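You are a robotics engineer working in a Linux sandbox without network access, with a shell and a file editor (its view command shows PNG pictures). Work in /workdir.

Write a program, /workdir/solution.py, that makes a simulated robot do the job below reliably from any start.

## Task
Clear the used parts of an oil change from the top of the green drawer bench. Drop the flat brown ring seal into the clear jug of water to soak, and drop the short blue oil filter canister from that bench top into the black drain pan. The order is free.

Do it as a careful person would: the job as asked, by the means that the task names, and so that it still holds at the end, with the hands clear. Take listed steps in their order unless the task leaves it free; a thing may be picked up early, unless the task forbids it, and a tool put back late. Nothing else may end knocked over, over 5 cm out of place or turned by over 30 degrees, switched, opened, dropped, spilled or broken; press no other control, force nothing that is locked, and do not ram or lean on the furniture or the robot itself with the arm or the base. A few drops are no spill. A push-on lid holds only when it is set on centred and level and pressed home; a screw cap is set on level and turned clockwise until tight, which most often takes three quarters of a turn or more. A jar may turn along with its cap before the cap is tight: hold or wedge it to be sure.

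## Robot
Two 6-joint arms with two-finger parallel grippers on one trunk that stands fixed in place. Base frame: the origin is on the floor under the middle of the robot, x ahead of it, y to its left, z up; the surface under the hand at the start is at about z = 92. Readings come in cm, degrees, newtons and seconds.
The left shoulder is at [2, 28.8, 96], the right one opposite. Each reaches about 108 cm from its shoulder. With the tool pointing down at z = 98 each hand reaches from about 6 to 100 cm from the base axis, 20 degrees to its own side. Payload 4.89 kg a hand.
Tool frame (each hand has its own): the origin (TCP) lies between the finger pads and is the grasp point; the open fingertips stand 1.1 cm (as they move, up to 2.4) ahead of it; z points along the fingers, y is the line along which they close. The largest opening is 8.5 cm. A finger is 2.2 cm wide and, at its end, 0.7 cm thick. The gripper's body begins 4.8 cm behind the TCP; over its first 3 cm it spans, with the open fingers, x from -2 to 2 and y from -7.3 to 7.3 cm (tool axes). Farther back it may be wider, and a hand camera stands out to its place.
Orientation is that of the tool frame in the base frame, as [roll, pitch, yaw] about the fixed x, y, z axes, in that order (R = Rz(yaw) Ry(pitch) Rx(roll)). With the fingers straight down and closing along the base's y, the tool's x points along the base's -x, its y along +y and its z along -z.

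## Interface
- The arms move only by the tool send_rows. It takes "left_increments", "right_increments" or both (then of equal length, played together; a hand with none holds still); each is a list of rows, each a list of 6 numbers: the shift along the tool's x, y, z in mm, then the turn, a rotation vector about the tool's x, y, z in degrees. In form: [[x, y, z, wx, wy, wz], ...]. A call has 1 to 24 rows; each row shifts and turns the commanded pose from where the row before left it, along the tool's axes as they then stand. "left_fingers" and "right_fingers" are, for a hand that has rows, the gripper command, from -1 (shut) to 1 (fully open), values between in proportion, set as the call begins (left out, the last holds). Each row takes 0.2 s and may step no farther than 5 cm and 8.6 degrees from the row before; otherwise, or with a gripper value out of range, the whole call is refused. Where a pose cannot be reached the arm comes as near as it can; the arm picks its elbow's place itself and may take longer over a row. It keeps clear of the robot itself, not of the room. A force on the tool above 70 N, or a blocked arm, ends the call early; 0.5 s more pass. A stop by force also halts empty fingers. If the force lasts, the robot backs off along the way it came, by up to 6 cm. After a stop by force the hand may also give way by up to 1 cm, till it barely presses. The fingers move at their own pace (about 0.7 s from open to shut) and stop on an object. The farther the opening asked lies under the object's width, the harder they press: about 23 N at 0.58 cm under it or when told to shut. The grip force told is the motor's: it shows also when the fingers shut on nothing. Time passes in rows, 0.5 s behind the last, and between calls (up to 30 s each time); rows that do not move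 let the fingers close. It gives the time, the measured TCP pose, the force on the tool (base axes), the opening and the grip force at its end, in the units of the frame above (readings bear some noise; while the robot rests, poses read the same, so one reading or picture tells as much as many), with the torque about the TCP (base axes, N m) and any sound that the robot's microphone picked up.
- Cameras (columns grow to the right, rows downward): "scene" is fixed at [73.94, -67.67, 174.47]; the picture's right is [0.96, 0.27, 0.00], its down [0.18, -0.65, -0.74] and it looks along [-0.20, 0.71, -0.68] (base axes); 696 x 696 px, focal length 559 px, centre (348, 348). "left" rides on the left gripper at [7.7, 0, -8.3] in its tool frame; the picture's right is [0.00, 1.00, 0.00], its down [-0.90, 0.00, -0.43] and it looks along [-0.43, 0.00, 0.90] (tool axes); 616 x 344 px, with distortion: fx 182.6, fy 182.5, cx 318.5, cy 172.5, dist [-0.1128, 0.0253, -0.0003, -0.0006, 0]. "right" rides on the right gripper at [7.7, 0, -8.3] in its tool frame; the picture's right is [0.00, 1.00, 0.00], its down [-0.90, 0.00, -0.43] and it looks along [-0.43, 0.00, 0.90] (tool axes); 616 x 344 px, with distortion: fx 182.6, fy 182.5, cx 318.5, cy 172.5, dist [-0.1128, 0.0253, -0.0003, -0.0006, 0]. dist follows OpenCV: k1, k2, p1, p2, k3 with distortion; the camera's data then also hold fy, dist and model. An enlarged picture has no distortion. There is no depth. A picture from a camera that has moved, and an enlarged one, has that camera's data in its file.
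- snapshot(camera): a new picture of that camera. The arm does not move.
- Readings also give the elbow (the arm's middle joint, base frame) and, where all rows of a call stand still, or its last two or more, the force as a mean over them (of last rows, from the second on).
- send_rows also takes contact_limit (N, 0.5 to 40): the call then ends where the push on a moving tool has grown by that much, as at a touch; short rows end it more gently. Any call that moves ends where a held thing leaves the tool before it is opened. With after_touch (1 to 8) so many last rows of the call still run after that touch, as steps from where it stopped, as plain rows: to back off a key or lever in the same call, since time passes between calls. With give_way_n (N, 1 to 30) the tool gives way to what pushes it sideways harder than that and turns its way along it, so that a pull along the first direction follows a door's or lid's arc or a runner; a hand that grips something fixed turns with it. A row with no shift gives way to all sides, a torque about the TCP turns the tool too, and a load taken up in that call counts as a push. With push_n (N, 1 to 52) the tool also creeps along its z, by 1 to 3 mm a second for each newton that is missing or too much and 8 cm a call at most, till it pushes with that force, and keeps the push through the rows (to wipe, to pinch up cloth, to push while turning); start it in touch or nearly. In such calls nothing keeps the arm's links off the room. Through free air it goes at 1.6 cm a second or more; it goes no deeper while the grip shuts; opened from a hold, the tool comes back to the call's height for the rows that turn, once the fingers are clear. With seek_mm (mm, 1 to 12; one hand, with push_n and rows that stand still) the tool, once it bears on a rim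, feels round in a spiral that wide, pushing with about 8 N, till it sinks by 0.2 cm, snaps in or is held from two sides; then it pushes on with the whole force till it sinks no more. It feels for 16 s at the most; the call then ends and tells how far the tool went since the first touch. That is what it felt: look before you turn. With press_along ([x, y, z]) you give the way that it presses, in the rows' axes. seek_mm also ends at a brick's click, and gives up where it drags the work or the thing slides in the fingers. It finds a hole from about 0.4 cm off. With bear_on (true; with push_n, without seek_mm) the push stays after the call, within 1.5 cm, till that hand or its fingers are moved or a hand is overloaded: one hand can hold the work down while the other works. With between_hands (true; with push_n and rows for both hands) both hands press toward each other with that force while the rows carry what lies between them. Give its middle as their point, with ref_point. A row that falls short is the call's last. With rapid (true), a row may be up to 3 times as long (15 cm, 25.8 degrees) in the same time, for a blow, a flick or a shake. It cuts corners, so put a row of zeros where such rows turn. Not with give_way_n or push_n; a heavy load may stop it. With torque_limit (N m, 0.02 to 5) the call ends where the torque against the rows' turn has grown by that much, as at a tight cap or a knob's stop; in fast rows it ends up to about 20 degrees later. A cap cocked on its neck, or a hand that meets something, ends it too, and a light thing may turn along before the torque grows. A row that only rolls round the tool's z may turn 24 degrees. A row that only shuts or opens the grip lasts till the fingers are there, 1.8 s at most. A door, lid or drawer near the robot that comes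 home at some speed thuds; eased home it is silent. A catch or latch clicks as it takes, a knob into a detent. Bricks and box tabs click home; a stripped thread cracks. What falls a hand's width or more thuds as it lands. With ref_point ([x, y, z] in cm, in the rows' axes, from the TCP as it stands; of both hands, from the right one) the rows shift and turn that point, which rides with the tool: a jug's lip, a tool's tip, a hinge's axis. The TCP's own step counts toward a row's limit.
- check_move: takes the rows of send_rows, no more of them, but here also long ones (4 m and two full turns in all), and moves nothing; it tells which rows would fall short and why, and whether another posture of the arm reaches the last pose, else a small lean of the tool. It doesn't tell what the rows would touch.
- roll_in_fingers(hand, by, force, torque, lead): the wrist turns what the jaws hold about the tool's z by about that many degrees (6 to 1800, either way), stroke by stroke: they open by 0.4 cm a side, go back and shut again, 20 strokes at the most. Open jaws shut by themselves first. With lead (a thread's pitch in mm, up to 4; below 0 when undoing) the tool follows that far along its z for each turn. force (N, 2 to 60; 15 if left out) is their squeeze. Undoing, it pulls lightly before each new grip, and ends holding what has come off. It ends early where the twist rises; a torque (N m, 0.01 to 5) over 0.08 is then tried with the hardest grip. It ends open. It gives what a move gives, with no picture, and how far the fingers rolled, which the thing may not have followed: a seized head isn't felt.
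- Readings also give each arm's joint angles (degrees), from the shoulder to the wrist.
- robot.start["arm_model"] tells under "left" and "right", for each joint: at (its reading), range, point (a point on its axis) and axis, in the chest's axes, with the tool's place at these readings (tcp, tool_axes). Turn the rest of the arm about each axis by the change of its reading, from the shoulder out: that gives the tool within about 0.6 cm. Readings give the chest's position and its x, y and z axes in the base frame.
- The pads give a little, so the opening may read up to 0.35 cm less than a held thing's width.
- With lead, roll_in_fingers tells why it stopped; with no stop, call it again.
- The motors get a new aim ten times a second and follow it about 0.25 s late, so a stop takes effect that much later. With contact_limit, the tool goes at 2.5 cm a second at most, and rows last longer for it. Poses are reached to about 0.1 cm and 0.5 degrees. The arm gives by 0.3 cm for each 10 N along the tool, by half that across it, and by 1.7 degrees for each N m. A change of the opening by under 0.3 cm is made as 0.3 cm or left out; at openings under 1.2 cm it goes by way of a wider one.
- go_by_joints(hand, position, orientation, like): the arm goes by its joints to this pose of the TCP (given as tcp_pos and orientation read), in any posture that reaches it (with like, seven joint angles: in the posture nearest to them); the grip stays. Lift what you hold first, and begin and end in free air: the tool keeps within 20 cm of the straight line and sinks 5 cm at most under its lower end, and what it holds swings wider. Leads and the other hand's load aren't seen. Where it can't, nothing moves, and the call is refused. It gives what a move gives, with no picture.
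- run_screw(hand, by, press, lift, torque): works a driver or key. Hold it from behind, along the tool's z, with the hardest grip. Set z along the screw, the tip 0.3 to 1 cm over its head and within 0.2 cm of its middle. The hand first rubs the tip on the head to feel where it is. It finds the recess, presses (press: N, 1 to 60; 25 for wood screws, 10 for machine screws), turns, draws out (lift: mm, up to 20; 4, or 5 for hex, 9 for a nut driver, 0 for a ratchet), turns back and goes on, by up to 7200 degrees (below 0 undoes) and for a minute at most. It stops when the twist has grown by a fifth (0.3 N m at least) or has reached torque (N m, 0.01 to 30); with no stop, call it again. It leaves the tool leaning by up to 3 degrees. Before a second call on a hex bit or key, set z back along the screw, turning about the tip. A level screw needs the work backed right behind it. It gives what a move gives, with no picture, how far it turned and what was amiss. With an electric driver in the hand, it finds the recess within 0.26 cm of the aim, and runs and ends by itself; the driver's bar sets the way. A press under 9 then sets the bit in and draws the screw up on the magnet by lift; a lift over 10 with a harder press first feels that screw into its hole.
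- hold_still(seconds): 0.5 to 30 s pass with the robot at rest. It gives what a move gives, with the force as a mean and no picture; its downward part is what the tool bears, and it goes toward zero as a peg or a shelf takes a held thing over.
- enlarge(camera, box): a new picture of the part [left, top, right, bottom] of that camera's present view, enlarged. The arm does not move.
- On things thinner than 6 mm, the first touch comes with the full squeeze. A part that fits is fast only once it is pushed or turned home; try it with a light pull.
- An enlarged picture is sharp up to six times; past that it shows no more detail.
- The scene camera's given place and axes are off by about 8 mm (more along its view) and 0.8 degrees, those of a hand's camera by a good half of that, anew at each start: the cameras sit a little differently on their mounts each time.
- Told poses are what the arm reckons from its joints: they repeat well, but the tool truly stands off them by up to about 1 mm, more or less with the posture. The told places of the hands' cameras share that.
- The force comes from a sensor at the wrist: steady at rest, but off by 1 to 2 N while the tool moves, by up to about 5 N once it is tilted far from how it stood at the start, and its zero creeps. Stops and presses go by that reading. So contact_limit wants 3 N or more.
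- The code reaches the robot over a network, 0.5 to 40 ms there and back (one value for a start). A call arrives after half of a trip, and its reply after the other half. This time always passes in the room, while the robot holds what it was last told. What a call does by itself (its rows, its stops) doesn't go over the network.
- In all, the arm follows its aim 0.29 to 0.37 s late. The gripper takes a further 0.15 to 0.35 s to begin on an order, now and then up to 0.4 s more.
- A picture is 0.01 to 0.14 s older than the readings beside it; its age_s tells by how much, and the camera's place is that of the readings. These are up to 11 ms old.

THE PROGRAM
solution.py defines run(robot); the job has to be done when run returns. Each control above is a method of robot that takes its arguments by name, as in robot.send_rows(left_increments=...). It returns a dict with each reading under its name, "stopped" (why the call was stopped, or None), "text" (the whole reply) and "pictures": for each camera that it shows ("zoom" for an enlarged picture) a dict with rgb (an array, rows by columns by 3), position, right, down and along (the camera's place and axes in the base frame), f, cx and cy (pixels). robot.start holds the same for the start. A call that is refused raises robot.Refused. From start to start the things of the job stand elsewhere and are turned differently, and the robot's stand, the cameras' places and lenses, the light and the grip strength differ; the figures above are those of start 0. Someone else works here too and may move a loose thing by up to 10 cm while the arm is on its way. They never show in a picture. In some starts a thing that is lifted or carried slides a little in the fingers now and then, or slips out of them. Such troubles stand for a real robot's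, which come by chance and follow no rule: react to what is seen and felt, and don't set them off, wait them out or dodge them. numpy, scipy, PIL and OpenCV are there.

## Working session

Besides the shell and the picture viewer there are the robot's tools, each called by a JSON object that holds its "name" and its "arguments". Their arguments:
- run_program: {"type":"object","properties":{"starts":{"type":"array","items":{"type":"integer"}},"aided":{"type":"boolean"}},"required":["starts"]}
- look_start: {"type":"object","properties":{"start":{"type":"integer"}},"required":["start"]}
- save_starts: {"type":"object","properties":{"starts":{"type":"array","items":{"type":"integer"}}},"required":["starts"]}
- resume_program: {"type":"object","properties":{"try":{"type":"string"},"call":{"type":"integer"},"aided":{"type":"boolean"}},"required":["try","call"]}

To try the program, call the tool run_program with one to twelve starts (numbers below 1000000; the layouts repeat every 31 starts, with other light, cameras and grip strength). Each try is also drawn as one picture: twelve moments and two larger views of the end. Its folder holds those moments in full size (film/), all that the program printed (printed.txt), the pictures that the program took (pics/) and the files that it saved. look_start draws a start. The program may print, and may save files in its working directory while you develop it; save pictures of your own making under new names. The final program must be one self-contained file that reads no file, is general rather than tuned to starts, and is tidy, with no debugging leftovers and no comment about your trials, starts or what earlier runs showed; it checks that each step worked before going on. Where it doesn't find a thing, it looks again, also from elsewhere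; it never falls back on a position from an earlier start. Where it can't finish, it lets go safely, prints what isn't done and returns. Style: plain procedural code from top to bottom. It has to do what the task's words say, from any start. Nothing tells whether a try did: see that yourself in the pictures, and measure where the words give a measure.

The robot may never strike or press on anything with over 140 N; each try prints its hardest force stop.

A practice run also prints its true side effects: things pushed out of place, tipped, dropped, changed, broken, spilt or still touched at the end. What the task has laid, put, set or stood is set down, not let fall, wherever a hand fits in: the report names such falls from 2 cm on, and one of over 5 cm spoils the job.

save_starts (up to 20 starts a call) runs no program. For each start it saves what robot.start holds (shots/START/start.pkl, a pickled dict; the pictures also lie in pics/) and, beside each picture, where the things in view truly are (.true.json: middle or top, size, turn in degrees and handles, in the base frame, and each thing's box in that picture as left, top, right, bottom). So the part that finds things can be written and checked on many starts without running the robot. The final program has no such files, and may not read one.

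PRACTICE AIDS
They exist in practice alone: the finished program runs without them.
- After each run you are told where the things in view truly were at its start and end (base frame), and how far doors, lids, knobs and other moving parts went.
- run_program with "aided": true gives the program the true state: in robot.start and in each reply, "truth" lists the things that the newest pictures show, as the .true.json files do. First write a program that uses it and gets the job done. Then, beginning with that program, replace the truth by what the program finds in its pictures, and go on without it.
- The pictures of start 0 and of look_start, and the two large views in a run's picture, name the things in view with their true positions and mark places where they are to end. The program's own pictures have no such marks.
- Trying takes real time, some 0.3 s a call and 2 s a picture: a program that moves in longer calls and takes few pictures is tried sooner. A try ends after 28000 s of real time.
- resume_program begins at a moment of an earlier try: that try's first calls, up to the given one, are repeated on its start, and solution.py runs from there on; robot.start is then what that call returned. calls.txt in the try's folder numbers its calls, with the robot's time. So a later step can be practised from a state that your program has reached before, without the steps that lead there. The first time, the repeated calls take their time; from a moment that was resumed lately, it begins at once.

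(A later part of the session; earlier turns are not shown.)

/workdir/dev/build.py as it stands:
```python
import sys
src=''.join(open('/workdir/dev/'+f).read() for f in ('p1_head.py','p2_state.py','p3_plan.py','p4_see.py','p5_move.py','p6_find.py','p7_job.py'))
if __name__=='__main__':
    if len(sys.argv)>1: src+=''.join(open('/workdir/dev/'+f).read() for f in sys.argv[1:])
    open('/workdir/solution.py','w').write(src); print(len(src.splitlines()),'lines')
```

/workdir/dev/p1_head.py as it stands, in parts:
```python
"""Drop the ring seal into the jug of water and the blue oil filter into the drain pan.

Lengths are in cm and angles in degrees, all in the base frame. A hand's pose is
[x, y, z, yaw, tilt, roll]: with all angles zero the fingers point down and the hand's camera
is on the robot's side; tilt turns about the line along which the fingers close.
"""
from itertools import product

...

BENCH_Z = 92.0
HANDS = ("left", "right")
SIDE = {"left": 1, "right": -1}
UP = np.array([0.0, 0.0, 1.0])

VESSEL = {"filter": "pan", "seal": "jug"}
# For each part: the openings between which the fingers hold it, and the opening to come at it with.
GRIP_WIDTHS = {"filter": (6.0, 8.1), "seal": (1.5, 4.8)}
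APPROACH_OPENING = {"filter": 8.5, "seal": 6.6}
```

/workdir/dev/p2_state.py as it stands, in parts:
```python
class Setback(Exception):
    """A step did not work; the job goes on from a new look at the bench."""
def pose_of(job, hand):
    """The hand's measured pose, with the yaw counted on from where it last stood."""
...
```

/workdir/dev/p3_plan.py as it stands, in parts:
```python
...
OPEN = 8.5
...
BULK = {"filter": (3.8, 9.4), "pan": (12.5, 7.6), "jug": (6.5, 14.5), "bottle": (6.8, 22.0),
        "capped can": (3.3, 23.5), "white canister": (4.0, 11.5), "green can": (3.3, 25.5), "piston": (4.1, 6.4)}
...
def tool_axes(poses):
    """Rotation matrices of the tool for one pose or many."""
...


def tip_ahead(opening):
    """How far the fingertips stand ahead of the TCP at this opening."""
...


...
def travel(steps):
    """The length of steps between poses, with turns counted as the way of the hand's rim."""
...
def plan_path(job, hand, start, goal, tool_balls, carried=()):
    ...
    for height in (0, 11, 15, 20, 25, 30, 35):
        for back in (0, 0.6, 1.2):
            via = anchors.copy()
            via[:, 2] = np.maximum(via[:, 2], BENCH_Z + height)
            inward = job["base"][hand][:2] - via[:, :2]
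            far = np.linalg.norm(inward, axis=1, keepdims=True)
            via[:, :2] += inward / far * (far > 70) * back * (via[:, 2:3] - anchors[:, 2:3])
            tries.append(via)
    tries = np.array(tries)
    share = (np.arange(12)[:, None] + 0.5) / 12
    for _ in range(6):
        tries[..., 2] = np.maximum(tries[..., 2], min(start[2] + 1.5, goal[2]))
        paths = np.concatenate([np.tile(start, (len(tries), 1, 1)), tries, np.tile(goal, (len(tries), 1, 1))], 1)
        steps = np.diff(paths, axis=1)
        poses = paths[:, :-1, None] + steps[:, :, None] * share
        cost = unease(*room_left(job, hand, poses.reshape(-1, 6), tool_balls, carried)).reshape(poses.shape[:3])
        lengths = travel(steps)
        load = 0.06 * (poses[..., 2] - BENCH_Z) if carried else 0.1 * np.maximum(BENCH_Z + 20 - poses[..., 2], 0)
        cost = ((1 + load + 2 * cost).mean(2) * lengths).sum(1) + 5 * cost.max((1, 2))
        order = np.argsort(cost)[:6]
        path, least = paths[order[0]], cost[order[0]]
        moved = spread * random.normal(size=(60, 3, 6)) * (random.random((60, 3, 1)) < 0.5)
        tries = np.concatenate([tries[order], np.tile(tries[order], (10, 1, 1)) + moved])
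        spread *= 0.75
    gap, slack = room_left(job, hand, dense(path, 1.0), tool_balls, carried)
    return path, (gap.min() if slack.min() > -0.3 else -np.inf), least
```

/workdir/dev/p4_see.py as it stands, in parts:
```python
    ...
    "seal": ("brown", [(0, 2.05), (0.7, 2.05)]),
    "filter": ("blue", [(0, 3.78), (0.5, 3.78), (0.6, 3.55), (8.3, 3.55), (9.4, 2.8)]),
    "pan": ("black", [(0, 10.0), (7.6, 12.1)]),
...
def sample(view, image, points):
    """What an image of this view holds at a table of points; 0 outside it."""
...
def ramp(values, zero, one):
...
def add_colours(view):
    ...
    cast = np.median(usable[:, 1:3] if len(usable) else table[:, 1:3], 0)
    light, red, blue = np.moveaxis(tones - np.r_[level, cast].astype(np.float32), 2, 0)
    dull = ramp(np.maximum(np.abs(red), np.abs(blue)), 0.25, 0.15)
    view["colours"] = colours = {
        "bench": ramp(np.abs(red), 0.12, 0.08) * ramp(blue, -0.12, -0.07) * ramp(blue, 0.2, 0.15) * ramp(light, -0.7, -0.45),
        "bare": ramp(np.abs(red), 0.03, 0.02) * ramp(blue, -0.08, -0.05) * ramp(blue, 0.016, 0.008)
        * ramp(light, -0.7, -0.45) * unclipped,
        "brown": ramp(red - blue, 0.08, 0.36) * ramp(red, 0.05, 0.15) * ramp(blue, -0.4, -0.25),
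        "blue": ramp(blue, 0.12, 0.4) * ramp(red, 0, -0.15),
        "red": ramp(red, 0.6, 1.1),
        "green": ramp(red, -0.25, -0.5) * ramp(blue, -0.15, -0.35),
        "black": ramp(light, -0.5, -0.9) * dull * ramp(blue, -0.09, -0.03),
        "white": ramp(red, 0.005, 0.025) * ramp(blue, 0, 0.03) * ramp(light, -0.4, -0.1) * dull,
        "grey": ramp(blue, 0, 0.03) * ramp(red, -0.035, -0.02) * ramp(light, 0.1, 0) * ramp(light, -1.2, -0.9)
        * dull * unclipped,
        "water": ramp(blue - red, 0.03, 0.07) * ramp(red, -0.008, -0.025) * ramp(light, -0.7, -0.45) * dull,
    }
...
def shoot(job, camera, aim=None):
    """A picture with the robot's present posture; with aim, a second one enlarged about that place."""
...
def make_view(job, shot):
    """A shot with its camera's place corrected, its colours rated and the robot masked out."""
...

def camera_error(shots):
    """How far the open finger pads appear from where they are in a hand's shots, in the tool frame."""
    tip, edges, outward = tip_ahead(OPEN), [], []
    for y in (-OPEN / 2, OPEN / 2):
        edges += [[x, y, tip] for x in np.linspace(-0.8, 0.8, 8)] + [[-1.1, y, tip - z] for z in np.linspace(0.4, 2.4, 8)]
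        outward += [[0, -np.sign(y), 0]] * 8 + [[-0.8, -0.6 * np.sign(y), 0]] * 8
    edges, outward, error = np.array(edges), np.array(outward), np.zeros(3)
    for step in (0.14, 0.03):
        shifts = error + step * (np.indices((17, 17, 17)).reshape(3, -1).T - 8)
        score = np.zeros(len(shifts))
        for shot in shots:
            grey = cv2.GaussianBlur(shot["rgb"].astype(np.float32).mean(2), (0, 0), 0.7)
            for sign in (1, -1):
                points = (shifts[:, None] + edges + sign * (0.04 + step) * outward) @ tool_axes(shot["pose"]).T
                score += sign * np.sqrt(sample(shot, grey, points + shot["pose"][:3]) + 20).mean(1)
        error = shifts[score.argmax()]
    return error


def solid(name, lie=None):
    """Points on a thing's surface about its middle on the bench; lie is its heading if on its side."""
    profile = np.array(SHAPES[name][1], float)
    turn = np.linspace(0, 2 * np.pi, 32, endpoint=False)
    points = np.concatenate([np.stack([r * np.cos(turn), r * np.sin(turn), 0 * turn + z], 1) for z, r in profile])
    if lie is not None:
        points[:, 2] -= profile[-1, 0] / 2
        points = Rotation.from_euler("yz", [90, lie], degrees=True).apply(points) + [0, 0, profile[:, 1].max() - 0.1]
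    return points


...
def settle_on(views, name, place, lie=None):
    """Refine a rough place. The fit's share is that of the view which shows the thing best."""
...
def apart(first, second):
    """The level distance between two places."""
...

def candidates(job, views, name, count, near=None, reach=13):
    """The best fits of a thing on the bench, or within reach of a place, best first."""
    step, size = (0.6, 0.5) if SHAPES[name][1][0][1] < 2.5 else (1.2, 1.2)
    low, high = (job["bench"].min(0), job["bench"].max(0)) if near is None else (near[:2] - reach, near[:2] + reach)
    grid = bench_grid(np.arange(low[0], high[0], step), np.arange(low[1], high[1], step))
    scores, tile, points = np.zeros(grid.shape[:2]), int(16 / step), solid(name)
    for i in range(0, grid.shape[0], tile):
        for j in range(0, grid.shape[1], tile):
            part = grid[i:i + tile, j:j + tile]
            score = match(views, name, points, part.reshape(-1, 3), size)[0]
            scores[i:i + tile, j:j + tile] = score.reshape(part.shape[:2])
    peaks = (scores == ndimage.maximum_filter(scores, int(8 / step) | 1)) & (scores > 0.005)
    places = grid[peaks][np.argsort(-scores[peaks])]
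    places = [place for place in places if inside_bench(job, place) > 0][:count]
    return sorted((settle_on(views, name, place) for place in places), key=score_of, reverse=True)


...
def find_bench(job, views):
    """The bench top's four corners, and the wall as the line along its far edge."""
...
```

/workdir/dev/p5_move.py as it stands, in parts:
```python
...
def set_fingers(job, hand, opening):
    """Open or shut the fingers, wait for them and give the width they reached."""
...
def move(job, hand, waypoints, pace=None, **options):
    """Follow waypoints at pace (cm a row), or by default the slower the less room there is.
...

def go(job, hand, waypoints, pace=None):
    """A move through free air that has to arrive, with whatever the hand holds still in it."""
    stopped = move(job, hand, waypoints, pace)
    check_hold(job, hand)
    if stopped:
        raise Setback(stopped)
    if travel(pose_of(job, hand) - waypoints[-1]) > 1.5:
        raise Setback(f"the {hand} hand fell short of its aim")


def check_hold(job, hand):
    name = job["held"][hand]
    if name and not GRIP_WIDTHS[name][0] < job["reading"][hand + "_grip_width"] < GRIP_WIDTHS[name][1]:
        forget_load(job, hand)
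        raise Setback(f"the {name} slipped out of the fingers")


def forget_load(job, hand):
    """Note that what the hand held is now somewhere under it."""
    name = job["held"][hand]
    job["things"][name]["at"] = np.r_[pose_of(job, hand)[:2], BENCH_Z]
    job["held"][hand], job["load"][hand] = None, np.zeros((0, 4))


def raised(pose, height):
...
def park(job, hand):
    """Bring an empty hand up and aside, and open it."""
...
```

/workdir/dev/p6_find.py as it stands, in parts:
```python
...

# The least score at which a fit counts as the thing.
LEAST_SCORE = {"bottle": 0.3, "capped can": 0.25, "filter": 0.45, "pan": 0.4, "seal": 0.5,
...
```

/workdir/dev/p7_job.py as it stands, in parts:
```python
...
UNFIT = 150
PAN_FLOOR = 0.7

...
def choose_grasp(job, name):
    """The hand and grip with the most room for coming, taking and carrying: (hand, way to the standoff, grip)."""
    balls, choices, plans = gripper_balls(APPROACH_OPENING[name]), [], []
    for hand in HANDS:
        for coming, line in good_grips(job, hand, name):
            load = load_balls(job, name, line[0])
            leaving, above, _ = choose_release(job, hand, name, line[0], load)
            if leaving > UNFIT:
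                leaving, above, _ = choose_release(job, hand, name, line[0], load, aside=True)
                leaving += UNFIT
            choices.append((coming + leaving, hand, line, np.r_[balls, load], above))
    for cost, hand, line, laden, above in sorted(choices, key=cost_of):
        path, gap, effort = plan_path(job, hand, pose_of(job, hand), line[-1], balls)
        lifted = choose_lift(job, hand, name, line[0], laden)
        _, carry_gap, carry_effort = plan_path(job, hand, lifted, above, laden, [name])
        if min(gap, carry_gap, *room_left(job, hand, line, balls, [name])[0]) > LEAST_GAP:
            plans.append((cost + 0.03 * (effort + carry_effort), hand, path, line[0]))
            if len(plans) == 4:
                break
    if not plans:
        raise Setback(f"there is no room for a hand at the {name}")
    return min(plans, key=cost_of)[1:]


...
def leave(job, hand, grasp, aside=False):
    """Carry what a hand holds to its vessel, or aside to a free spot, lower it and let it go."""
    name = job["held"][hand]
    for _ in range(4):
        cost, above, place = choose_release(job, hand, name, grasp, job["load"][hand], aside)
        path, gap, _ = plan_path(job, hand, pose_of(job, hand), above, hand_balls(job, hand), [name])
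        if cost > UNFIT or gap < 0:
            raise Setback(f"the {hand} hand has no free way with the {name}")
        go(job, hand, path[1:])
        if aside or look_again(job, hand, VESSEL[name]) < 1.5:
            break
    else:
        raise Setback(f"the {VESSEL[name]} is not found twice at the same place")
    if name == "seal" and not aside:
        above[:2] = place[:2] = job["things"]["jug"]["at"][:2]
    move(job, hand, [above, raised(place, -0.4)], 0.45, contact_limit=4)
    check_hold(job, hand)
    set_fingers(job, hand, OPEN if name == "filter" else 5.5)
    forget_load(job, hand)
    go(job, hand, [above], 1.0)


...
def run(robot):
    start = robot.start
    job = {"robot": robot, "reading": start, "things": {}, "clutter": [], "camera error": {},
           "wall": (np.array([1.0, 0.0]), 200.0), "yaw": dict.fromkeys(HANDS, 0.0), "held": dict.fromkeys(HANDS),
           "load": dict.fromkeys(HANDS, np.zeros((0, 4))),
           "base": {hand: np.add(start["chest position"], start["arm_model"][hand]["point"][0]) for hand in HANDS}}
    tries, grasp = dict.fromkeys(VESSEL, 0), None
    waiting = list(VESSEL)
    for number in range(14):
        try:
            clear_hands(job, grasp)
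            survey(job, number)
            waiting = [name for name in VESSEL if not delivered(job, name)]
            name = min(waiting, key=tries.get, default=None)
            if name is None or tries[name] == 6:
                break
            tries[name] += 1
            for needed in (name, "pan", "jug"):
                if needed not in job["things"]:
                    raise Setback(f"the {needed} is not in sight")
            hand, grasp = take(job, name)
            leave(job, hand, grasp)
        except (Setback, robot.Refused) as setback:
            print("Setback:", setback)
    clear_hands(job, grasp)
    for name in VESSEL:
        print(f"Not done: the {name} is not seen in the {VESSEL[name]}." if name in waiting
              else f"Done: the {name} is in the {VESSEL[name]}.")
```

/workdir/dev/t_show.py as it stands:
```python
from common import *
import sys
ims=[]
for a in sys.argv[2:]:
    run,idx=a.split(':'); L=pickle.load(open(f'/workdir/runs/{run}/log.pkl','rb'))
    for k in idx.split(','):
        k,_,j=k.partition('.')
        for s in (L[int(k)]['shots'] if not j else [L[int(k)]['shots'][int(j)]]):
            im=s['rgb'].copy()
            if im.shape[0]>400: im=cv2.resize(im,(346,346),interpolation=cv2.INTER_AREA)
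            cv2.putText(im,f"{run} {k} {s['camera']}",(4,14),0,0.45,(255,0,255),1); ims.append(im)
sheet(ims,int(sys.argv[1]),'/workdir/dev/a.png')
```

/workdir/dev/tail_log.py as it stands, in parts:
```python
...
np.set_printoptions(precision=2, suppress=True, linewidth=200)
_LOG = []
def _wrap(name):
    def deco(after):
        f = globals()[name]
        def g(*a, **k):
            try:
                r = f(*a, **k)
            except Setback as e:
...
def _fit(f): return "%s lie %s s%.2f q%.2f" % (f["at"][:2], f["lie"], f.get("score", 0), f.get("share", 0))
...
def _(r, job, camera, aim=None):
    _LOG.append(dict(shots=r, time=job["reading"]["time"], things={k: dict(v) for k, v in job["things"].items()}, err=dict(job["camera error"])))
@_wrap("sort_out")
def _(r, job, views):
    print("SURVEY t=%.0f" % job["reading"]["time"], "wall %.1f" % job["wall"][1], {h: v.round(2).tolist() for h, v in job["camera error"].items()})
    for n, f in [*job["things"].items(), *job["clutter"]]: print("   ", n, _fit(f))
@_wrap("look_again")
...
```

```bash
cd /workdir/dev; python3 - <<'E'
import re
s=open('p4_see.py').read()
a=s.index('def camera_error'); b=s.index('def solid')
s=s[:a]+'''def pad_offset(shot):
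    """How far the open finger pads appear from where they are in a hand's shot, in the tool frame."""
    tip, edges, outward = tip_ahead(OPEN), [], []
    for y in (-OPEN / 2, OPEN / 2):
        edges += [[x, y, tip] for x in np.linspace(-0.8, 0.8, 8)]
        edges += [[-1.1, y, tip - z] for z in np.linspace(0.4, 2.4, 8)]
        outward += [[0, -np.sign(y), 0]] * 8 + [[-0.8, -0.6 * np.sign(y), 0]] * 8
    grey = np.sqrt(cv2.GaussianBlur(shot["rgb"].astype(np.float32).mean(2), (0, 0), 0.7) + 20)
    axes, offset = tool_axes(shot["pose"]), np.zeros(3)
    for step in (0.14, 0.03):
        shifts = offset + step * (np.indices((17, 17, 17)).reshape(3, -1).T - 8)
        outer, inner = (sample(shot, grey, (shifts[:, None] + edges + band * np.array(outward)) @ axes.T + shot["pose"][:3])
                        for band in (0.04 + step, -0.04 - step))
        offset = shifts[(outer - inner).mean(1).argmax()]
    return offset


def calibrate(job, hand, shots):
    """Correct a hand's camera by the pad offset on which most of its shots agree."""
    job["pad offsets"][hand] += [pad_offset(shot) for shot in shots]
    offsets = np.array(job["pad offsets"][hand])
    discord = np.minimum(np.linalg.norm(offsets[:, None] - offsets, axis=2), 0.4).sum(1)
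    job["camera error"][hand] = offsets[np.argmin(discord + 0.02 * np.linalg.norm(offsets, axis=1))]


'''+s[b:]
s=s.replace('''    "filter": ("blue"''','''    "sunk seal": ("wet brown", [(0.5, 2.1), (1.2, 2.1)]),
    "filter": ("blue"''')
s=s.replace('''        "blue": ramp''','''        "wet brown": ramp(red, 0.0, 0.1) * ramp(blue, -0.4, -0.25),
        "blue": ramp''')
s=s.replace('near=None, reach=13):','near=None, reach=13, lie=None):').replace('int(16 / step), solid(name)','int(16 / step), solid(name, lie)').replace('settle_on(views, name, place) for place','settle_on(views, name, place, lie) for place')
open('p4_see.py','w').write(s)

s=open('p3_plan.py').read()
s=s.replace('''    tries = np.array(tries)
''','''    for short in (12, 17, 22):
        foot = goal + (start - goal) * min(short / max(apart(start, goal), 1), 1)
        tries.append([start, np.r_[foot[:2], start[2], foot[3:]], np.r_[foot[:2], goal[2], foot[3:]]])
    tries = np.array(tries)
''')
s=s.replace('''        load = 0.06 * (poses[..., 2] - BENCH_Z) if carried else 0.1 * np.maximum(BENCH_Z + 20 - poses[..., 2], 0)
        cost = ((1 + load + 2 * cost)''','''        # An empty hand keeps high; a part is kept low, so that it cannot fall far.
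        level = 0.3 * (poses[..., 2] - start[2]).clip(0) if carried else 0.1 * (BENCH_Z + 20 - poses[..., 2]).clip(0)
        cost = ((1 + level + 2 * cost)''')
open('p3_plan.py','w').write(s)

s=open('p5_move.py').read()
a=s.index('def go('); b=s.index('def forget_load')
s=s[:a]+'''def go(job, hand, waypoints, pace=None):
    """A move through free air that has to arrive, with whatever the hand holds still in it."""
    stopped = move(job, hand, waypoints, pace)
    check_hold(job, hand, stopped)
    if stopped:
        raise Setback(stopped)
    if travel(pose_of(job, hand) - waypoints[-1]) > 1.5:
        raise Setback(f"the {hand} hand fell short of its aim")


def check_hold(job, hand, stopped):
    """Fingers that have shut all the way have lost their part; after a stop they first get time to shut."""
    name = job["held"][hand]
    if name and (set_fingers(job, hand, 0) if stopped else job["reading"][hand + "_grip_width"]) < 0.25:
        forget_load(job, hand)
        raise Setback(f"the {name} slipped out of the fingers")


'''+s[b:]
open('p5_move.py','w').write(s)

s=open('p6_find.py').read()
s=s[:s.index('# The least score')]+'''# The least score at which a fit counts as the thing, in the order in which things are sought.
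LEAST_SCORE = {"bottle": 0.3, "capped can": 0.25, "filter": 0.45, "pan": 0.3, "seal": 0.5,
               "white canister": 0.4, "piston": 0.2, "green can": 0.08}
# From where the left hand looks the bench over; the right hand mirrors it.
LOOKOUTS = np.array([[46, 38, BENCH_Z + 40, 0, 0, 0], [66, 16, BENCH_Z + 40, 0, 22, 0], [66, 44, BENCH_Z + 40, 0, 22, 0]])


def best_lie(views, place, lies):
    """The best fit of the filter on its side, among these headings."""
    return max((settle_on(views, "filter", place, lie) for lie in lies), key=score_of)


def any_lie(views, fit):
    """The filter as it stands or as it lies on its side, whichever fits better."""
    lying = best_lie(views, fit["at"], range(0, 180, 20))
    return max(fit, best_lie(views, lying["at"], lying["lie"] + np.arange(-12, 13, 4)), key=score_of)


def survey(job, number):
    """Look the bench over with all three cameras, each time from other places, and find all on it."""
    shots = []
    for hand in HANDS:
        for lookout in LOOKOUTS + [-4 * (number % 2), (0, 6, -5)[number % 3], 0, 0, 0, 0]:
            go(job, hand, [lookout * [1, SIDE[hand], 1, 1, 1, 1]], 3.5)
            shots += shoot(job, hand)
        calibrate(job, hand, shots[-len(LOOKOUTS):])
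        park(job, hand)
    views = [make_view(job, shot) for shot in shots + shoot(job, "scene")]
    find_bench(job, views)
    find_jug(job, views, sort_out(job, views))


def sort_out(job, views):
    """Find each opaque thing on the bench, no two at one place; gives the places that are taken."""
    job["things"], job["clutter"], taken = {}, [], []
    for name, least in LEAST_SCORE.items():
        count, solid_body = 4 if name == "piston" else 1, name not in ("pan", "seal")
        fits = candidates(job, views, name, count + 4)
        if name == "filter":
            fits = sorted((any_lie(views, fit) for fit in fits[:3]), key=score_of, reverse=True)
        for fit in fits:
            if count and fit["score"] > least and not (solid_body and near_any(fit["at"], taken)):
                count -= 1
                taken += [fit["at"]] * solid_body
                if name in ("filter", "seal", "pan"):
                    job["things"][name] = fit
                else:
                    job["clutter"].append((name, fit))
    return taken


def near_any(place, others):
    return any(apart(place, other) < 6 for other in others)


def find_jug(job, views, taken):
    """The clear jug shows well only from above: look down into each likely place, and for the seal in it."""
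    for guess in [fit["at"] for fit in candidates(job, views, "jug", 8) if not near_any(fit["at"], taken)][:3]:
        hand = "left" if guess[1] > -10 else "right"
        go(job, hand, [np.array([min(guess[0], 72), guess[1], BENCH_Z + 36, 0, 0, 0])], 3.5)
        close = [make_view(job, shot) for shot in shoot(job, hand, guess + 3 * UP)]
        park(job, hand)
        for jug in candidates(job, close, "jug", 2, guess)[:1]:
            if jug["share"] > 0.6:
                job["things"]["jug"] = jug
                for seal in candidates(job, close, "sunk seal", 2, jug["at"], 5)[:1]:
                    if seal["share"] > 0.5 and apart(seal["at"], jug["at"]) < 4.5:
                        job["things"]["seal"] = seal
                return


def look_again(job, hand, name):
    """Find a thing anew from close by; gives how far it is from where it was thought to be."""
    old = job["things"][name]
    views = [make_view(job, shot) for shot in shoot(job, hand, old["at"] + 3 * UP) + shoot(job, "scene")]
    fits = [fit for fit in candidates(job, views, name, 3, old["at"], lie=old["lie"])
            if fit["share"] > 0.4 and not near_any(fit["at"], [other["at"] for _, other in job["clutter"]] * (name != "seal"))]
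    if not fits:
        raise Setback(f"the {name} is no longer where it was")
    job["things"][name] = fits[0]
    return apart(fits[0]["at"], old["at"])


def delivered(job, name):
    """Whether the last survey showed the part inside its vessel."""
    vessel, things = VESSEL[name], job["things"]
    return name in things and vessel in things and apart(things[name]["at"], things[vessel]["at"]) < BULK[vessel][0] - 2
'''
open('p6_find.py','w').write(s)

s=open('p1_head.py').read()
s=s.replace('(6.0, 8.1), "seal": (1.5, 4.8)','(6.5, 8.1), "seal": (3.0, 4.8)')
open('p1_head.py','w').write(s)

s=open('p7_job.py').read()
s=s.replace('''    move(job, hand, [above, raised(place, -0.4)], 0.45, contact_limit=4)
    check_hold(job, hand)
''','''    check_hold(job, hand, move(job, hand, [above, raised(place, -0.6)], 0.45, contact_limit=4))
''')
s=s.replace('"camera error": {},','"camera error": {}, "pad offsets": {},')
s=s.replace('''    tries, grasp = dict''','''    for hand in HANDS:
        job["pad offsets"][hand] = [pad_offset(dict(start["pictures"][hand], pose=pose_of(job, hand)))]
    tries, grasp = dict''')
s=s.replace('range(14):','range(40):').replace('''tries[name] == 6:
                break
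            tries[name] += 1
            for needed in (name, "pan", "jug"):
                if needed not in job["things"]:
                    raise Setback(f"the {needed} is not in sight")
''','''tries[name] >= 15:
                break
            missing = [needed for needed in (name, "pan", "jug") if needed not in job["things"]]
            tries[name] += 4 if missing else 1
            if missing:
                raise Setback(f"the {missing[0]} is not in sight")
''')
s=s.replace('PAN_FLOOR = 0.7','PAN_FLOOR = 0.5')
open('p7_job.py','w').write(s)

s=open('tail_log.py').read()
s=s.replace('_LOG = []\n','''_LOG = []
_out = open("dev.txt", "w")
import builtins as _b
def print(*a):
    _b.print(*a, file=_out, flush=True)
    if str(a[0]).startswith(("Setback", "Done", "Not done")): _b.print(*[str(x)[:70] for x in a])
''').replace('@_wrap("sort_out")\ndef _(r, job, views):','@_wrap("survey")\ndef _(r, job, number):\n    if r: return').replace('print("SURVEY t=%.0f"','print("SURVEY", len(_LOG), "t=%.0f"')
s=s.replace('''    for n, f in [*job["things"].items(), *job["clutter"]]: print("   ", n, _fit(f))''','''    for n, f in job["things"].items(): print("   ", n, _fit(f))
    print("    clutter", [(n[:3], *f["at"][:2].round(1).tolist(), round(float(f["score"]), 2)) for n, f in job["clutter"]])''')
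open('tail_log.py','w').write(s)
E
python3 build.py tail_log.py; (OMP_NUM_THREADS=1 python3 t_plan.py 0 >o0 2>&1 & OMP_NUM_THREADS=1 python3 t_plan.py 1 >o1 2>&1; wait); cat o0 o1 | sort -n | cut -c1-150 | awk '{print $1,$2,$0}' | grep -o "gaps [0-9.]* [0-9.]* [0-9.]*\|no room" | paste - - | awk '{printf "%s/%s ",$4,$8}'
```

```text
934 lines
1.4/3.7 1.5/3.3 1.2/1.0 3.8/3.4 3.4/2.7 3.9/3.8 3.8/3.2 3.2/3.8 3.8/3.3 2.7/3.6 3.1/3.8 3.5/3.3 3.2/2.9 3.8/3.5 3.9/3.5 3.2/3.7 3.9/3.7 3.5/3.3 3.9/3.5 3.1/3.3 2.3/3.8 3.5/3.2 3.1/1.2 3.8/1.1 2.1/3.8 3.8/3.2 3.4/3.2 3.9/3.7 3.3/3.4 3.3/2.8 3.9/3.2 
```

{"name": "run_program", "arguments": {"starts": [1,2,4,24,19,23]}}

```text
start 1: the program ran to its end; ended at 475 s after 214 calls; force stops 0; side effects: none; picture: runs/009_start1/film.png
truly, at the start (base frame, cm): shaft seal middle [45.0, -9.2, 92.3], turned 105.0 degrees; top-up jug middle [56.4, 10.9, 99.2], turned 135.0 degrees; spin-on oil filter middle [73.9, 10.2, 96.7], turned -2.0 degrees; drain pan middle [57.6, -39.7, 95.8], turned -165.0 degrees
truly, at the end (base frame, cm): top-up jug middle [56.4, 10.9, 99.2], turned 135.0 degrees; spin-on oil filter middle [57.5, -39.9, 97.1], turned 5.0 degrees; drain pan middle [57.6, -39.7, 95.8], turned -165.0 degrees
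truly, parts that move: green bench upper right drawer slides from 0 (shut) to 400 (open) mm: 0 at the start, 0 to 0 on the way, 0 at the end; green bench lower right drawer slides from 0 (shut) to 400 (open) mm: 0 at the start, 0 to 0 on the way, 0 at the end; green bench upper left drawer slides from 0 (shut) to 400 (open) mm: 0 at the start, 0 to 0 on the way, 0 at the end
Setback: the filter slipped out of the fingers
Setback: the seal slipped out of the fingers
Setback: the seal is not in sight
Setback: the seal is not in sight
Setback: the seal is not in sight
Setback: the seal is not in sight
Done: the filter is in the pan.
Not done: the seal is not seen in the jug.

start 2: the program ran to its end; ended at 754 s after 349 calls; force stops 0; side effects: none; picture: runs/009_start2/film.png
truly, at the start (base frame, cm): shaft seal middle [47.9, 12.7, 92.3], turned 113.0 degrees; top-up jug middle [63.4, 16.8, 99.2], turned 31.0 degrees; spin-on oil filter middle [92.8, -3.7, 96.7], turned 15.0 degrees; drain pan middle [58.0, -11.6, 95.8], turned 66.0 degrees
truly, at the end (base frame, cm): top-up jug middle [63.3, 16.8, 99.2], turned 31.0 degrees; spin-on oil filter middle [92.8, -3.7, 96.7], turned 15.0 degrees; drain pan middle [58.0, -11.6, 95.8], turned 66.0 degrees
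Setback: there is no room for a hand at the filter
Setback: there is no room for a hand at the filter
Setback: there is no room for a hand at the filter
Setback: there is no room for a hand at the filter
Setback: there is no room for a hand at the filter
Setback: there is no room for a hand at the filter
Setback: there is no room for a hand at the filter
Setback: there is no room for a hand at the filter
Setback: there is no room for a hand at the filter
Setback: there is no room for a hand at the filter
Setback: there is no room for a hand at the filter
Setback: there is no room for a hand at the filter
Setback: there is no room for a hand at the filter
Setback: there is no room for a hand at the filter
Setback: there is no room for a hand at the filter
Not done: the filter is not seen in the pan.
Done: the seal is in the jug.

start 4: the program ran to its end; ended at 245 s after 112 calls; force stops 0; side effects: none; picture: runs/009_start4/film.png
truly, at the start (base frame, cm): shaft seal middle [53.3, -5.0, 92.3], turned 108.0 degrees; top-up jug middle [47.6, 11.1, 99.2], turned -45.0 degrees; spin-on oil filter middle [92.3, -13.1, 96.7], turned 80.0 degrees; drain pan middle [56.9, -23.6, 95.8], turned 2.0 degrees; contact spray can middle [75.7, 17.0, 104.7], turned -104.0 degrees; white grease can middle [75.3, 40.1, 103.7], turned -83.0 degrees
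truly, at the end (base frame, cm): top-up jug middle [47.6, 11.1, 99.2], turned -45.0 degrees; spin-on oil filter middle [57.4, -24.0, 97.1], turned 75.0 degrees; drain pan middle [56.9, -23.6, 95.8], turned 3.0 degrees
truly, parts that move: green bench upper right drawer slides from 0 (shut) to 400 (open) mm: 0 at the start, 0 to 0 on the way, 0 at the end; green bench upper left drawer slides from 0 (shut) to 400 (open) mm: 0 at the start, 0 to 0 on the way, 0 at the end
Done: the filter is in the pan.
Done: the seal is in the jug.

start 24: the program ran to its end; ended at 399 s after 183 calls; force stops 0; side effects: none; picture: runs/009_start24/film.png
truly, at the start (base frame, cm): shaft seal middle [41.0, -13.6, 92.3], turned -141.0 degrees; top-up jug middle [56.7, 20.4, 99.2], turned 178.0 degrees; spin-on oil filter middle [98.9, 4.2, 96.7], turned 120.0 degrees; drain pan middle [60.8, -48.1, 95.8], turned -83.0 degrees
truly, at the end (base frame, cm): top-up jug middle [56.7, 20.4, 99.2], turned 178.0 degrees; spin-on oil filter middle [61.0, -48.3, 97.1], turned 108.0 degrees; drain pan middle [60.8, -48.1, 95.8], turned -83.0 degrees
truly, parts that move: green bench upper right drawer slides from 0 (shut) to 400 (open) mm: 0 at the start, 0 to 0 on the way, 0 at the end; green bench lower right drawer slides from 0 (shut) to 400 (open) mm: 0 at the start, 0 to 0 on the way, 0 at the end; green bench upper left drawer slides from 0 (shut) to 400 (open) mm: 0 at the start, 0 to 0 on the way, 0 at the end
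Setback: the pan is no longer where it was
Setback: the filter slipped out of the fingers
Setback: the seal is not between the fingers
Done: the filter is in the pan.
Done: the seal is in the jug.

start 19: the program ran to its end; ended at 255 s after 114 calls; force stops 0; side effects: none; picture: runs/009_start19/film.png
truly, at the start (base frame, cm): shaft seal middle [41.1, 35.3, 92.3], turned 54.0 degrees; top-up jug middle [57.1, 54.0, 99.2], turned 55.0 degrees; spin-on oil filter middle [95.8, 10.2, 96.7], turned -37.0 degrees; drain pan middle [52.1, -12.3, 95.8], turned -70.0 degrees
truly, at the end (base frame, cm): top-up jug middle [57.1, 54.0, 99.2], turned 55.0 degrees; spin-on oil filter middle [52.4, -12.4, 97.1], turned -37.0 degrees; drain pan middle [52.1, -12.3, 95.8], turned -70.0 degrees
truly, parts that move: green bench upper right drawer slides from 0 (shut) to 400 (open) mm: 0 at the start, 0 to 0 on the way, 0 at the end; green bench upper left drawer slides from 0 (shut) to 400 (open) mm: 0 at the start, 0 to 0 on the way, 0 at the end; green bench lower left drawer slides from 0 (shut) to 400 (open) mm: 0 at the start, 0 to 0 on the way, 0 at the end
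Done: the filter is in the pan.
Done: the seal is in the jug.

start 23: the program ran to its end; ended at 242 s after 106 calls; force stops 0; side effects: none; picture: runs/009_start23/film.png
truly, at the start (base frame, cm): shaft seal middle [65.3, 0.0, 92.3], turned 134.0 degrees; top-up jug middle [61.7, 14.9, 99.2], turned -171.0 degrees; spin-on oil filter middle [84.2, -3.1, 96.7], turned 158.0 degrees; drain pan middle [70.7, -41.2, 95.8], turned 66.0 degrees
truly, at the end (base frame, cm): top-up jug middle [61.7, 14.9, 99.2], turned -170.0 degrees; spin-on oil filter middle [71.1, -41.5, 97.1], turned 157.0 degrees; drain pan middle [70.7, -41.2, 95.8], turned 66.0 degrees
Done: the filter is in the pan.
Done: the seal is in the jug.
```

```bash
cd /workdir/runs; grep -v "clutter\|fingers" 009_start1/dev.txt | cut -c1-190 | head -75; echo -----; head -7 009_start2/dev.txt | cut -c1-260; grep SURVEY 009_start2/dev.txt | cut -c1-30 | tr '\n' ' '; echo; echo ----; grep -v "clutter" 009_start24/dev.txt | cut -c1-190 | head -70
```

```text
SURVEY 8 t=50 wall 107.8 {'left': [0.26, -0.31, -0.31], 'right': [-0.03, -0.08, -0.67]}
    filter [73.74 10.07] lie None s4.17 q1.00
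    pan [ 57.78 -39.89] lie None s1.37 q0.96
    seal [44.9  -9.45] lie None s1.93 q0.99
    jug [57.49  9.71] lie None s1.90 q1.00
GRASP filter right [73.74 10.07 99.6  11.08 -0.86  0.  ] standoff [ 71.37   9.61 107.75] gap 1.1
LOOK 10 right filter moved 0.28 [73.95 10.25] lie None s2.01 q0.99
  move t=69.1 right [73.98 10.21 99.58 11.1  -0.7  -0.1 ] off [ 0.03 -0.04 -0.02] w 8.51 F [-0.4, 0.3, 0.4] 
LOOK 12 right filter moved 0.22 [73.76 10.36] lie None s0.75 q0.80
  move t=74.3 right [ 73.99   9.09 101.51  11.1   -0.7   -0.1 ] off [ 0.01  0.08 -0.07] w 7.39 F [-0.2, 0.9, -2.8] 
  move t=76.7 right [ 73.42   4.79 103.91   9.8   -0.6    0.3 ] off [15.64 44.68 -7.27] w 0.0 F [0.7, -0.9, 5.8] stopped in row 6 (right hand): the held thing left the tool; the commanded po
  move t=79.9 right [ 72.79   4.35 104.91   9.3   -0.7    0.2 ] off [ 42.79  64.35 -27.09] w 0.0 F [-0.2, 0.5, 1.7] stopped in row 4 (right hand): the held thing left the tool; the commanded
SURVEY 20 t=132 wall 107.8 {'left': [0.23, -0.31, -0.31], 'right': [-0.05, -0.11, -0.67]}
    filter [73.47  7.94] lie None s4.26 q1.00
    pan [ 57.58 -39.99] lie None s1.57 q0.99
    seal [44.83 -9.5 ] lie None s1.90 q0.99
    jug [57.43  9.72] lie None s1.91 q0.99
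GRASP seal right [44.83 -9.5  94.37  0.    0.    0.  ] standoff [ 44.83  -9.5  102.87] gap 3.6
LOOK 22 right seal moved 0.39 [45.06 -9.19] lie None s2.04 q1.00
  move t=146.0 right [45.12 -9.2  94.76 -0.2  -0.1  -0.1 ] off [ 0.06 -0.01 -0.11] w 6.6 F [-0.2, 0.3, 2.0] 
LOOK 24 right seal moved 0.05 [45.07 -9.14] lie None s1.99 q1.00
  move t=149.2 right [45.12 -9.21 93.82 -0.2  -0.1  -0.1 ] off [ 0.06 -0.02  0.95] w 6.6 F [-0.2, 0.5, 1.5] stopped in row 12 (right hand): the force on the tool changed by as much as was as
  move t=156.1 right [45.09 -9.22 96.41  0.   -0.1  -0.1 ] off [-0.02 -0.01 -0.01] w 4.03 F [0.3, 0.3, 1.0] 
  move t=163.7 right [ 57.53   9.65 113.    -0.5   -0.4    0.  ] off [ 0.1  -0.07  0.  ] w 2.9 F [0.2, -0.1, 1.8] stopped in row 17 (right hand): the held thing left the tool; the commanded 
SURVEY 32 t=218 wall 107.8 {'left': [0.23, -0.31, -0.31], 'right': [-0.05, -0.11, -0.7]}
    filter [73.5   8.01] lie None s4.14 q1.00
    pan [ 57.55 -39.9 ] lie None s1.35 q0.98
    jug [57.5   9.84] lie None s1.49 q0.92
GRASP filter right [73.5   8.01 99.6  15.4   1.24  0.  ] standoff [ 73.53   8.02 108.1 ] gap 1.1
LOOK 34 right filter moved 0.20 [73.64  8.15] lie None s2.11 q1.00
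  move t=236.2 right [73.72  8.21 99.61 15.4   1.3   0.2 ] off [0.08 0.06 0.01] w 8.51 F [-0.1, 0.0, 1.6] 
LOOK 36 right filter moved 0.16 [73.49  8.13] lie None s0.66 q0.76
  move t=241.5 right [ 74.94   8.18 101.58  15.4    1.3    0.1 ] off [ 0.02 -0.03 -0.03] w 7.49 F [-0.5, 0.6, -2.7] 
  move t=251.8 right [ 57.6  -39.93 111.12  20.11   1.3    0.4 ] off [ 0.05 -0.03 -0.09] w 7.33 F [0.1, 1.0, -2.4] 
LOOK 38 right pan moved 0.39 [ 57.86 -39.66] lie None s0.64 q0.72
  move t=259.3 right [ 57.55 -39.9  100.65  20.11   1.3    0.4 ] off [ 0.   -0.    1.14] w 7.33 F [-1.0, -0.1, -1.9] stopped in row 15 (right hand): the force on the tool changed by as much 
SURVEY 46 t=312 wall 107.8 {'left': [0.23, -0.31, -0.31], 'right': [-0.03, -0.08, -0.67]}
    filter [ 57.4  -40.38] lie None s2.39 q0.99
    pan [ 57.89 -39.85] lie None s1.24 q0.85
    jug [57.46  9.82] lie None s1.31 q0.90
Setback: the seal is not in sight
SURVEY 54 t=353 wall 107.8 {'left': [0.23, -0.31, -0.31], 'right': [-0.05, -0.11, -0.67]}
    filter [ 57.57 -39.03] lie None s0.68 q0.70
    pan [ 57.84 -39.94] lie None s0.88 q0.79
    jug [57.51  9.82] lie None s1.26 q0.89
Setback: the seal is not in sight
SURVEY 62 t=394 wall 107.8 {'left': [0.23, -0.31, -0.31], 'right': [-0.08, -0.08, -0.67]}
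    filter [ 57.38 -40.76] lie None s2.50 q1.00
    pan [ 57.93 -39.93] lie None s1.45 q0.86
    jug [57.47  9.82] lie None s1.41 q0.95
Setback: the seal is not in sight
SURVEY 70 t=436 wall 107.8 {'left': [0.23, -0.31, -0.31], 'right': [-0.06, -0.08, -0.67]}
    filter [ 57.67 -40.6 ] lie None s0.83 q0.67
    pan [ 57.8  -39.72] lie None s0.87 q0.74
    jug [57.47  9.84] lie None s1.36 q0.97
Setback: the seal is not in sight
SURVEY 78 t=475 wall 107.8 {'left': [0.23, -0.31, -0.31], 'right': [-0.06, -0.08, -0.67]}
    filter [ 57.5  -39.27] lie None s2.03 q0.99
    pan [ 57.77 -40.05] lie None s1.17 q0.86
    jug [57.44  9.85] lie None s1.45 q0.98
Done: the filter is in the pan.
Not done: the seal is not seen in the jug.
-----
SURVEY 8 t=50 wall 87.2 {'left': [-0.25, 0.0, 0.34], 'right': [-0.42, -0.31, 0.28]}
    filter [92.53 -3.75] lie None s2.75 q1.00
    pan [ 58.26 -12.09] lie None s1.31 q0.83
    seal [47.97 12.62] lie None s1.47 q0.96
    jug [62.18 15.91] lie None s1.98 q1.00
    clutter [('bot', 89.6, -48.9, 0.95), ('cap', 90.1, 29.8, 0.96), ('whi', 89.7, -38.3, 2.23), ('pis', 90.5, -27.6, 3.59), ('pis', 90.9, -15.1, 3.06), ('pis', 90.5, 39.1, 2.05), ('pis', 91.0, 17.7, 2.0), ('gre', 89.7, 7.1, 0.28)]
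Setback: there is no room for a hand at the filter
SURVEY 8 t=50 wall 87.2 {'left SURVEY 16 t=89 wall 87.8 {'lef SURVEY 30 t=185 wall 87.8 {'le SURVEY 38 t=226 wall 87.8 {'le SURVEY 46 t=266 wall 87.2 {'le SURVEY 54 t=307 wall 87.8 {'le SURVEY 62 t=348 wall 87.2 {'le SURVEY 70 t=388 wall 87.8 {'le SURVEY 78 t=429 wall 87.8 {'le SURVEY 86 t=470 wall 87.8 {'le SURVEY 94 t=510 wall 87.2 {'le SURVEY 102 t=552 wall 87.2 {'l SURVEY 110 t=593 wall 87.2 {'l SURVEY 118 t=632 wall 87.8 {'l SURVEY 126 t=673 wall 87.8 {'l SURVEY 134 t=714 wall 87.8 {'l SURVEY 142 t=754 wall 87.8 {'l 
----
SURVEY 8 t=50 wall 108.8 {'left': [-0.16, -0.25, -0.19], 'right': [-0.22, 0.17, -0.11]}
    filter [99.02  4.11] lie None s2.84 q1.00
    pan [ 61.24 -48.32] lie None s1.24 q0.90
    seal [ 41.16 -13.55] lie None s1.41 q0.97
    jug [58.23 20.23] lie None s1.95 q0.99
GRASP filter right [  99.02    4.11   98.2  -112.78  -56.97    0.  ] standoff [ 96.17  -2.68 102.45] gap 1.4
  fingers right 8.5 -> 8.51 force 0.1 [0.0, 0.0, -0.1]
LOOK 10 right filter moved 0.32 [98.76  4.29] lie None s2.00 q1.00
  move t=69.4 right [  98.79    4.3    98.36 -112.72  -56.9    -0.05] off [0.03 0.01 0.16] w 8.51 F [1.9, -1.6, 3.1] 
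LOOK 12 right filter moved 0.34 [99.03  4.5 ] lie None s0.75 q0.73
  fingers right 0 -> 7.52 force 39.0 [2.5, 0.1, 3.9]
  move t=74.6 right [  98.85    3.1   100.29 -112.63  -56.8    -0.11] off [ 0.06  0.   -0.07] w 7.49 F [1.5, -0.6, -2.5] 
  move t=87.9 right [  61.2   -44.74  110.02 -100.4   -56.6     0.  ] off [-0.04  0.08  0.06] w 7.49 F [2.2, -0.8, -2.6] 
LOOK 14 right pan the pan is no longer where it was
Setback: the pan is no longer where it was
  SOUND t=94.4 heard: thud
  move t=94.4 right [  68.29   -4.62  107.92 -114.9   -56.9    -0.33] off [ -3.71 -10.62   0.56] w 3.19 F [1.4, -0.6, 0.1] stopped in row 9 (right hand): the held thing left the tool; the co
  fingers right 0 -> 0.0 force 27.2 [1.3, -0.5, 0.8]
Setback: the filter slipped out of the fingers
  fingers right 8.5 -> 8.51 force 0.1 [-0.5, 0.4, 0.1]
SURVEY 22 t=146 wall 108.8 {'left': [-0.16, -0.25, -0.2], 'right': [-0.25, 0.17, -0.08]}
    filter [65.28 -8.65] lie None s5.29 q1.00
    pan [ 61.1  -48.24] lie None s1.81 q0.97
    seal [ 41.15 -13.46] lie None s1.54 q0.96
    jug [58.28 20.28] lie None s2.00 q1.00
GRASP seal left [ 41.15 -13.46  94.37   0.     0.     0.  ] standoff [ 41.15 -13.46 102.87] gap 3.6
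  fingers left 6.6 -> 6.65 force 0.1 [0.1, 0.0, -0.1]
LOOK 24 left seal moved 0.20 [ 41.04 -13.63] lie None s2.31 q1.00
  move t=162.6 left [ 41.05 -13.67  94.84  -0.2    0.1    0.  ] off [ 0.01 -0.04 -0.03] w 6.65 F [-0.4, -0.1, 0.2] 
LOOK 26 left seal moved 6.53 [ 42.92 -19.88] lie None s0.33 q0.78
  fingers left 6.6 -> 6.65 force 0.0 [-0.5, -0.1, 0.2]
Setback: the seal is not between the fingers
  fingers left 8.5 -> 8.51 force 0.1 [-0.3, -0.1, 0.0]
SURVEY 34 t=219 wall 108.8 {'left': [-0.16, -0.25, -0.2], 'right': [-0.25, 0.17, -0.08]}
    filter [65.17 -8.64] lie None s5.59 q1.00
    pan [ 61.06 -48.34] lie None s1.22 q0.87
    seal [ 43.21 -19.89] lie None s1.61 q1.00
    jug [58.26 20.26] lie None s1.90 q0.99
GRASP filter right [65.17 -8.64 98.2   0.    0.    0.  ] standoff [ 65.17  -8.64 106.7 ] gap 8.1
  fingers right 8.5 -> 8.51 force 0.0 [0.0, 0.2, 0.0]
LOOK 36 right filter moved 0.14 [65.04 -8.61] lie None s2.17 q1.00
  move t=234.9 right [65.   -8.59 98.13  0.4  -0.1   0.  ] off [-0.04  0.02 -0.07] w 8.51 F [0.0, 0.0, 0.5] 
LOOK 38 right filter moved 0.16 [64.91 -8.51] lie None s0.36 q0.60
  fingers right 0 -> 7.56 force 40.4 [1.0, 0.3, 2.1]
  move t=239.7 right [64.98 -8.6  99.99  0.4  -0.3   0.1 ] off [-0.02 -0.01 -0.14] w 7.52 F [-0.6, -0.1, -2.2] 
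  move t=247.6 right [ 61.05 -48.34 109.76  -0.1   -0.4   -0.  ] off [-0.01  0.    0.03] w 7.45 F [0.5, -0.1, -2.8] 
LOOK 40 right pan moved 0.31 [ 61.13 -48.65] lie None s0.68 q0.72
  move t=254.4 right [ 61.07 -48.37 100.43   0.4    0.1   -0.4 ] off [ 0.01 -0.03  2.4 ] w 7.45 F [-0.5, 0.1, -1.8] stopped in row 12 (right hand): the force on the tool changed by as much a
  fingers right 0 -> 7.45 force 34.0 [-0.4, 0.2, -2.1]
  fingers right 8.5 -> 8.51 force 0.2 [-0.1, 0.2, 0.2]
SURVEY 48 t=305 wall 108.8 {'left': [-0.16, -0.25, -0.2], 'right': [-0.25, 0.17, -0.08]}
    filter [ 60.97 -48.58] lie None s1.91 q0.92
    pan [ 61.23 -48.32] lie None s1.37 q0.87
    seal [ 43.25 -19.84] lie None s1.68 q1.00
    jug [58.27 20.26] lie None s2.00 q1.00
GRASP seal left [ 43.25 -19.84  94.37   0.     0.     0.  ] standoff [ 43.25 -19.84 102.87] gap 3.6
  fingers left 6.6 -> 6.65 force 0.1 [0.0, 0.0, -0.6]
LOOK 50 left seal moved 0.21 [ 43.13 -20.02] lie None s2.31 q1.00
  move t=322.2 left [ 43.16 -20.03  94.84  -0.3    0.3   -0.1 ] off [ 0.03 -0.01 -0.03] w 6.65 F [0.5, 0.4, 0.6] 
LOOK 52 left seal moved 0.03 [ 43.16 -20.  ] lie None s2.01 q1.00
  move t=325.6 left [ 43.15 -20.03  93.74  -0.2    0.2    0.  ] off [ 0.02 -0.01  0.87] w 6.65 F [0.3, -0.2, 1.4] stopped in row 14 (left hand): the force on the tool changed by as much as w
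  fingers left 0 -> 4.14 force 39.5 [0.0, 0.2, 0.3]
  move t=332.6 left [ 43.12 -20.03  96.36  -0.2    0.3   -0.1 ] off [-0.02  0.02 -0.02] w 4.14 F [-0.7, 0.1, -0.3] 
  move t=341.2 left [ 58.32  20.28 113.     0.1    0.    -0.1 ] off [0.05 0.02 0.  ] w 4.1 F [-0.4, 0.2, 0.5] 
LOOK 54 left jug moved 0.19 [58.45 20.31] lie None s1.57 q0.91
  move t=346.4 left [ 58.43  20.31 105.18   0.1    0.    -0.1 ] off [-0.02  0.   -0.02] w 4.1 F [-0.5, 0.3, 0.8] 
  fingers left 5.5 -> 5.47 force 0.1 [-0.3, 0.4, 0.8]
  fingers left 8.5 -> 8.47 force 0.0 [-0.5, 0.0, 0.4]
SURVEY 62 t=399 wall 108.8 {'left': [-0.16, -0.25, -0.2], 'right': [-0.25, 0.17, -0.08]}
    filter [ 60.79 -47.49] lie None s1.88 q0.95
```

View /workdir/runs/009_start1/film.png

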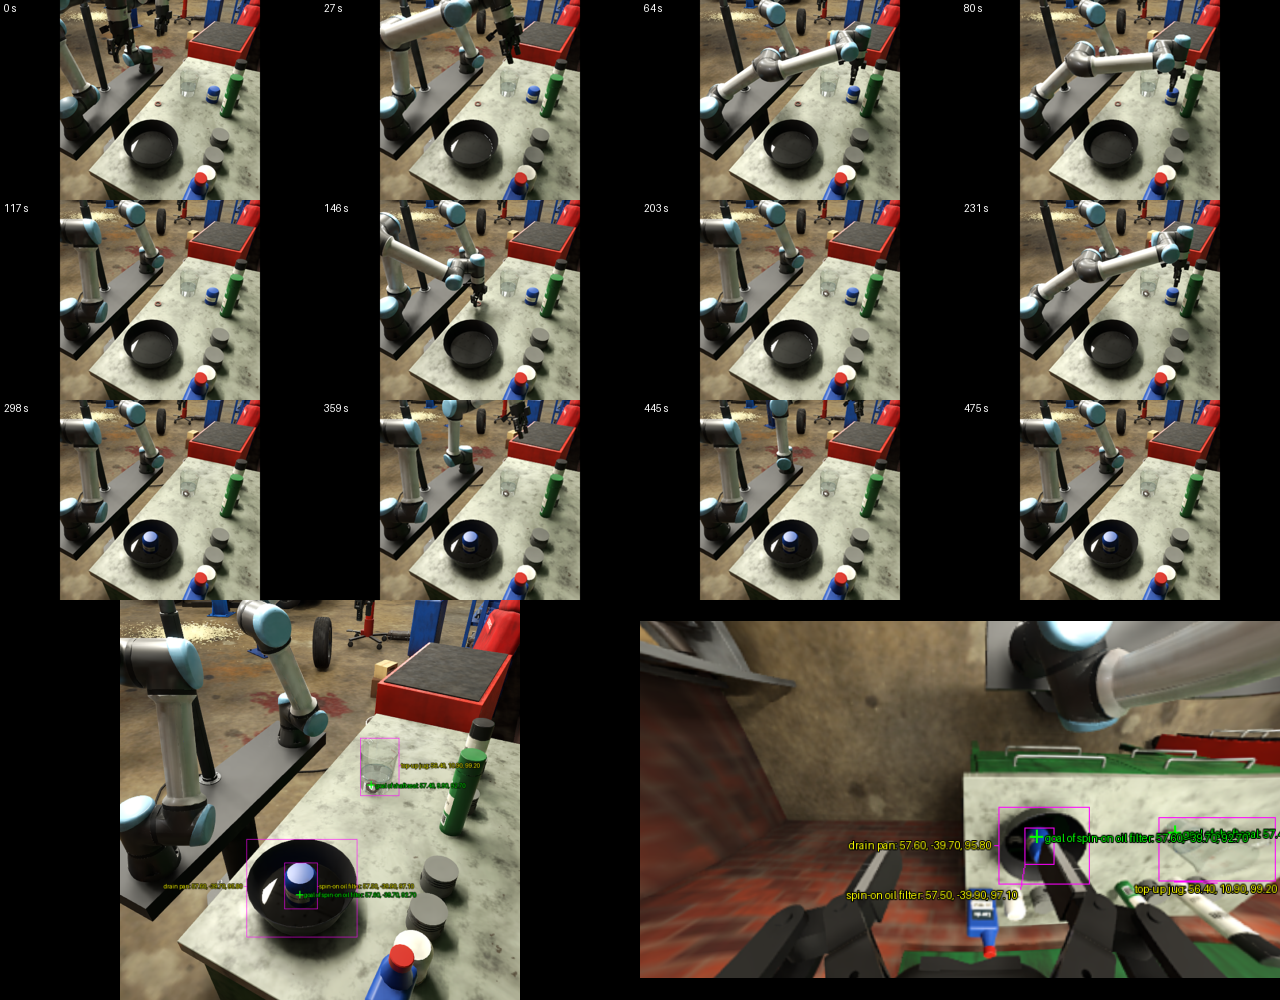

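```bash
cd /workdir/dev; python3 t_show.py 3 009_start1:31,53.1 009_start24:12,13,24,25
```

```text
(no output)
```

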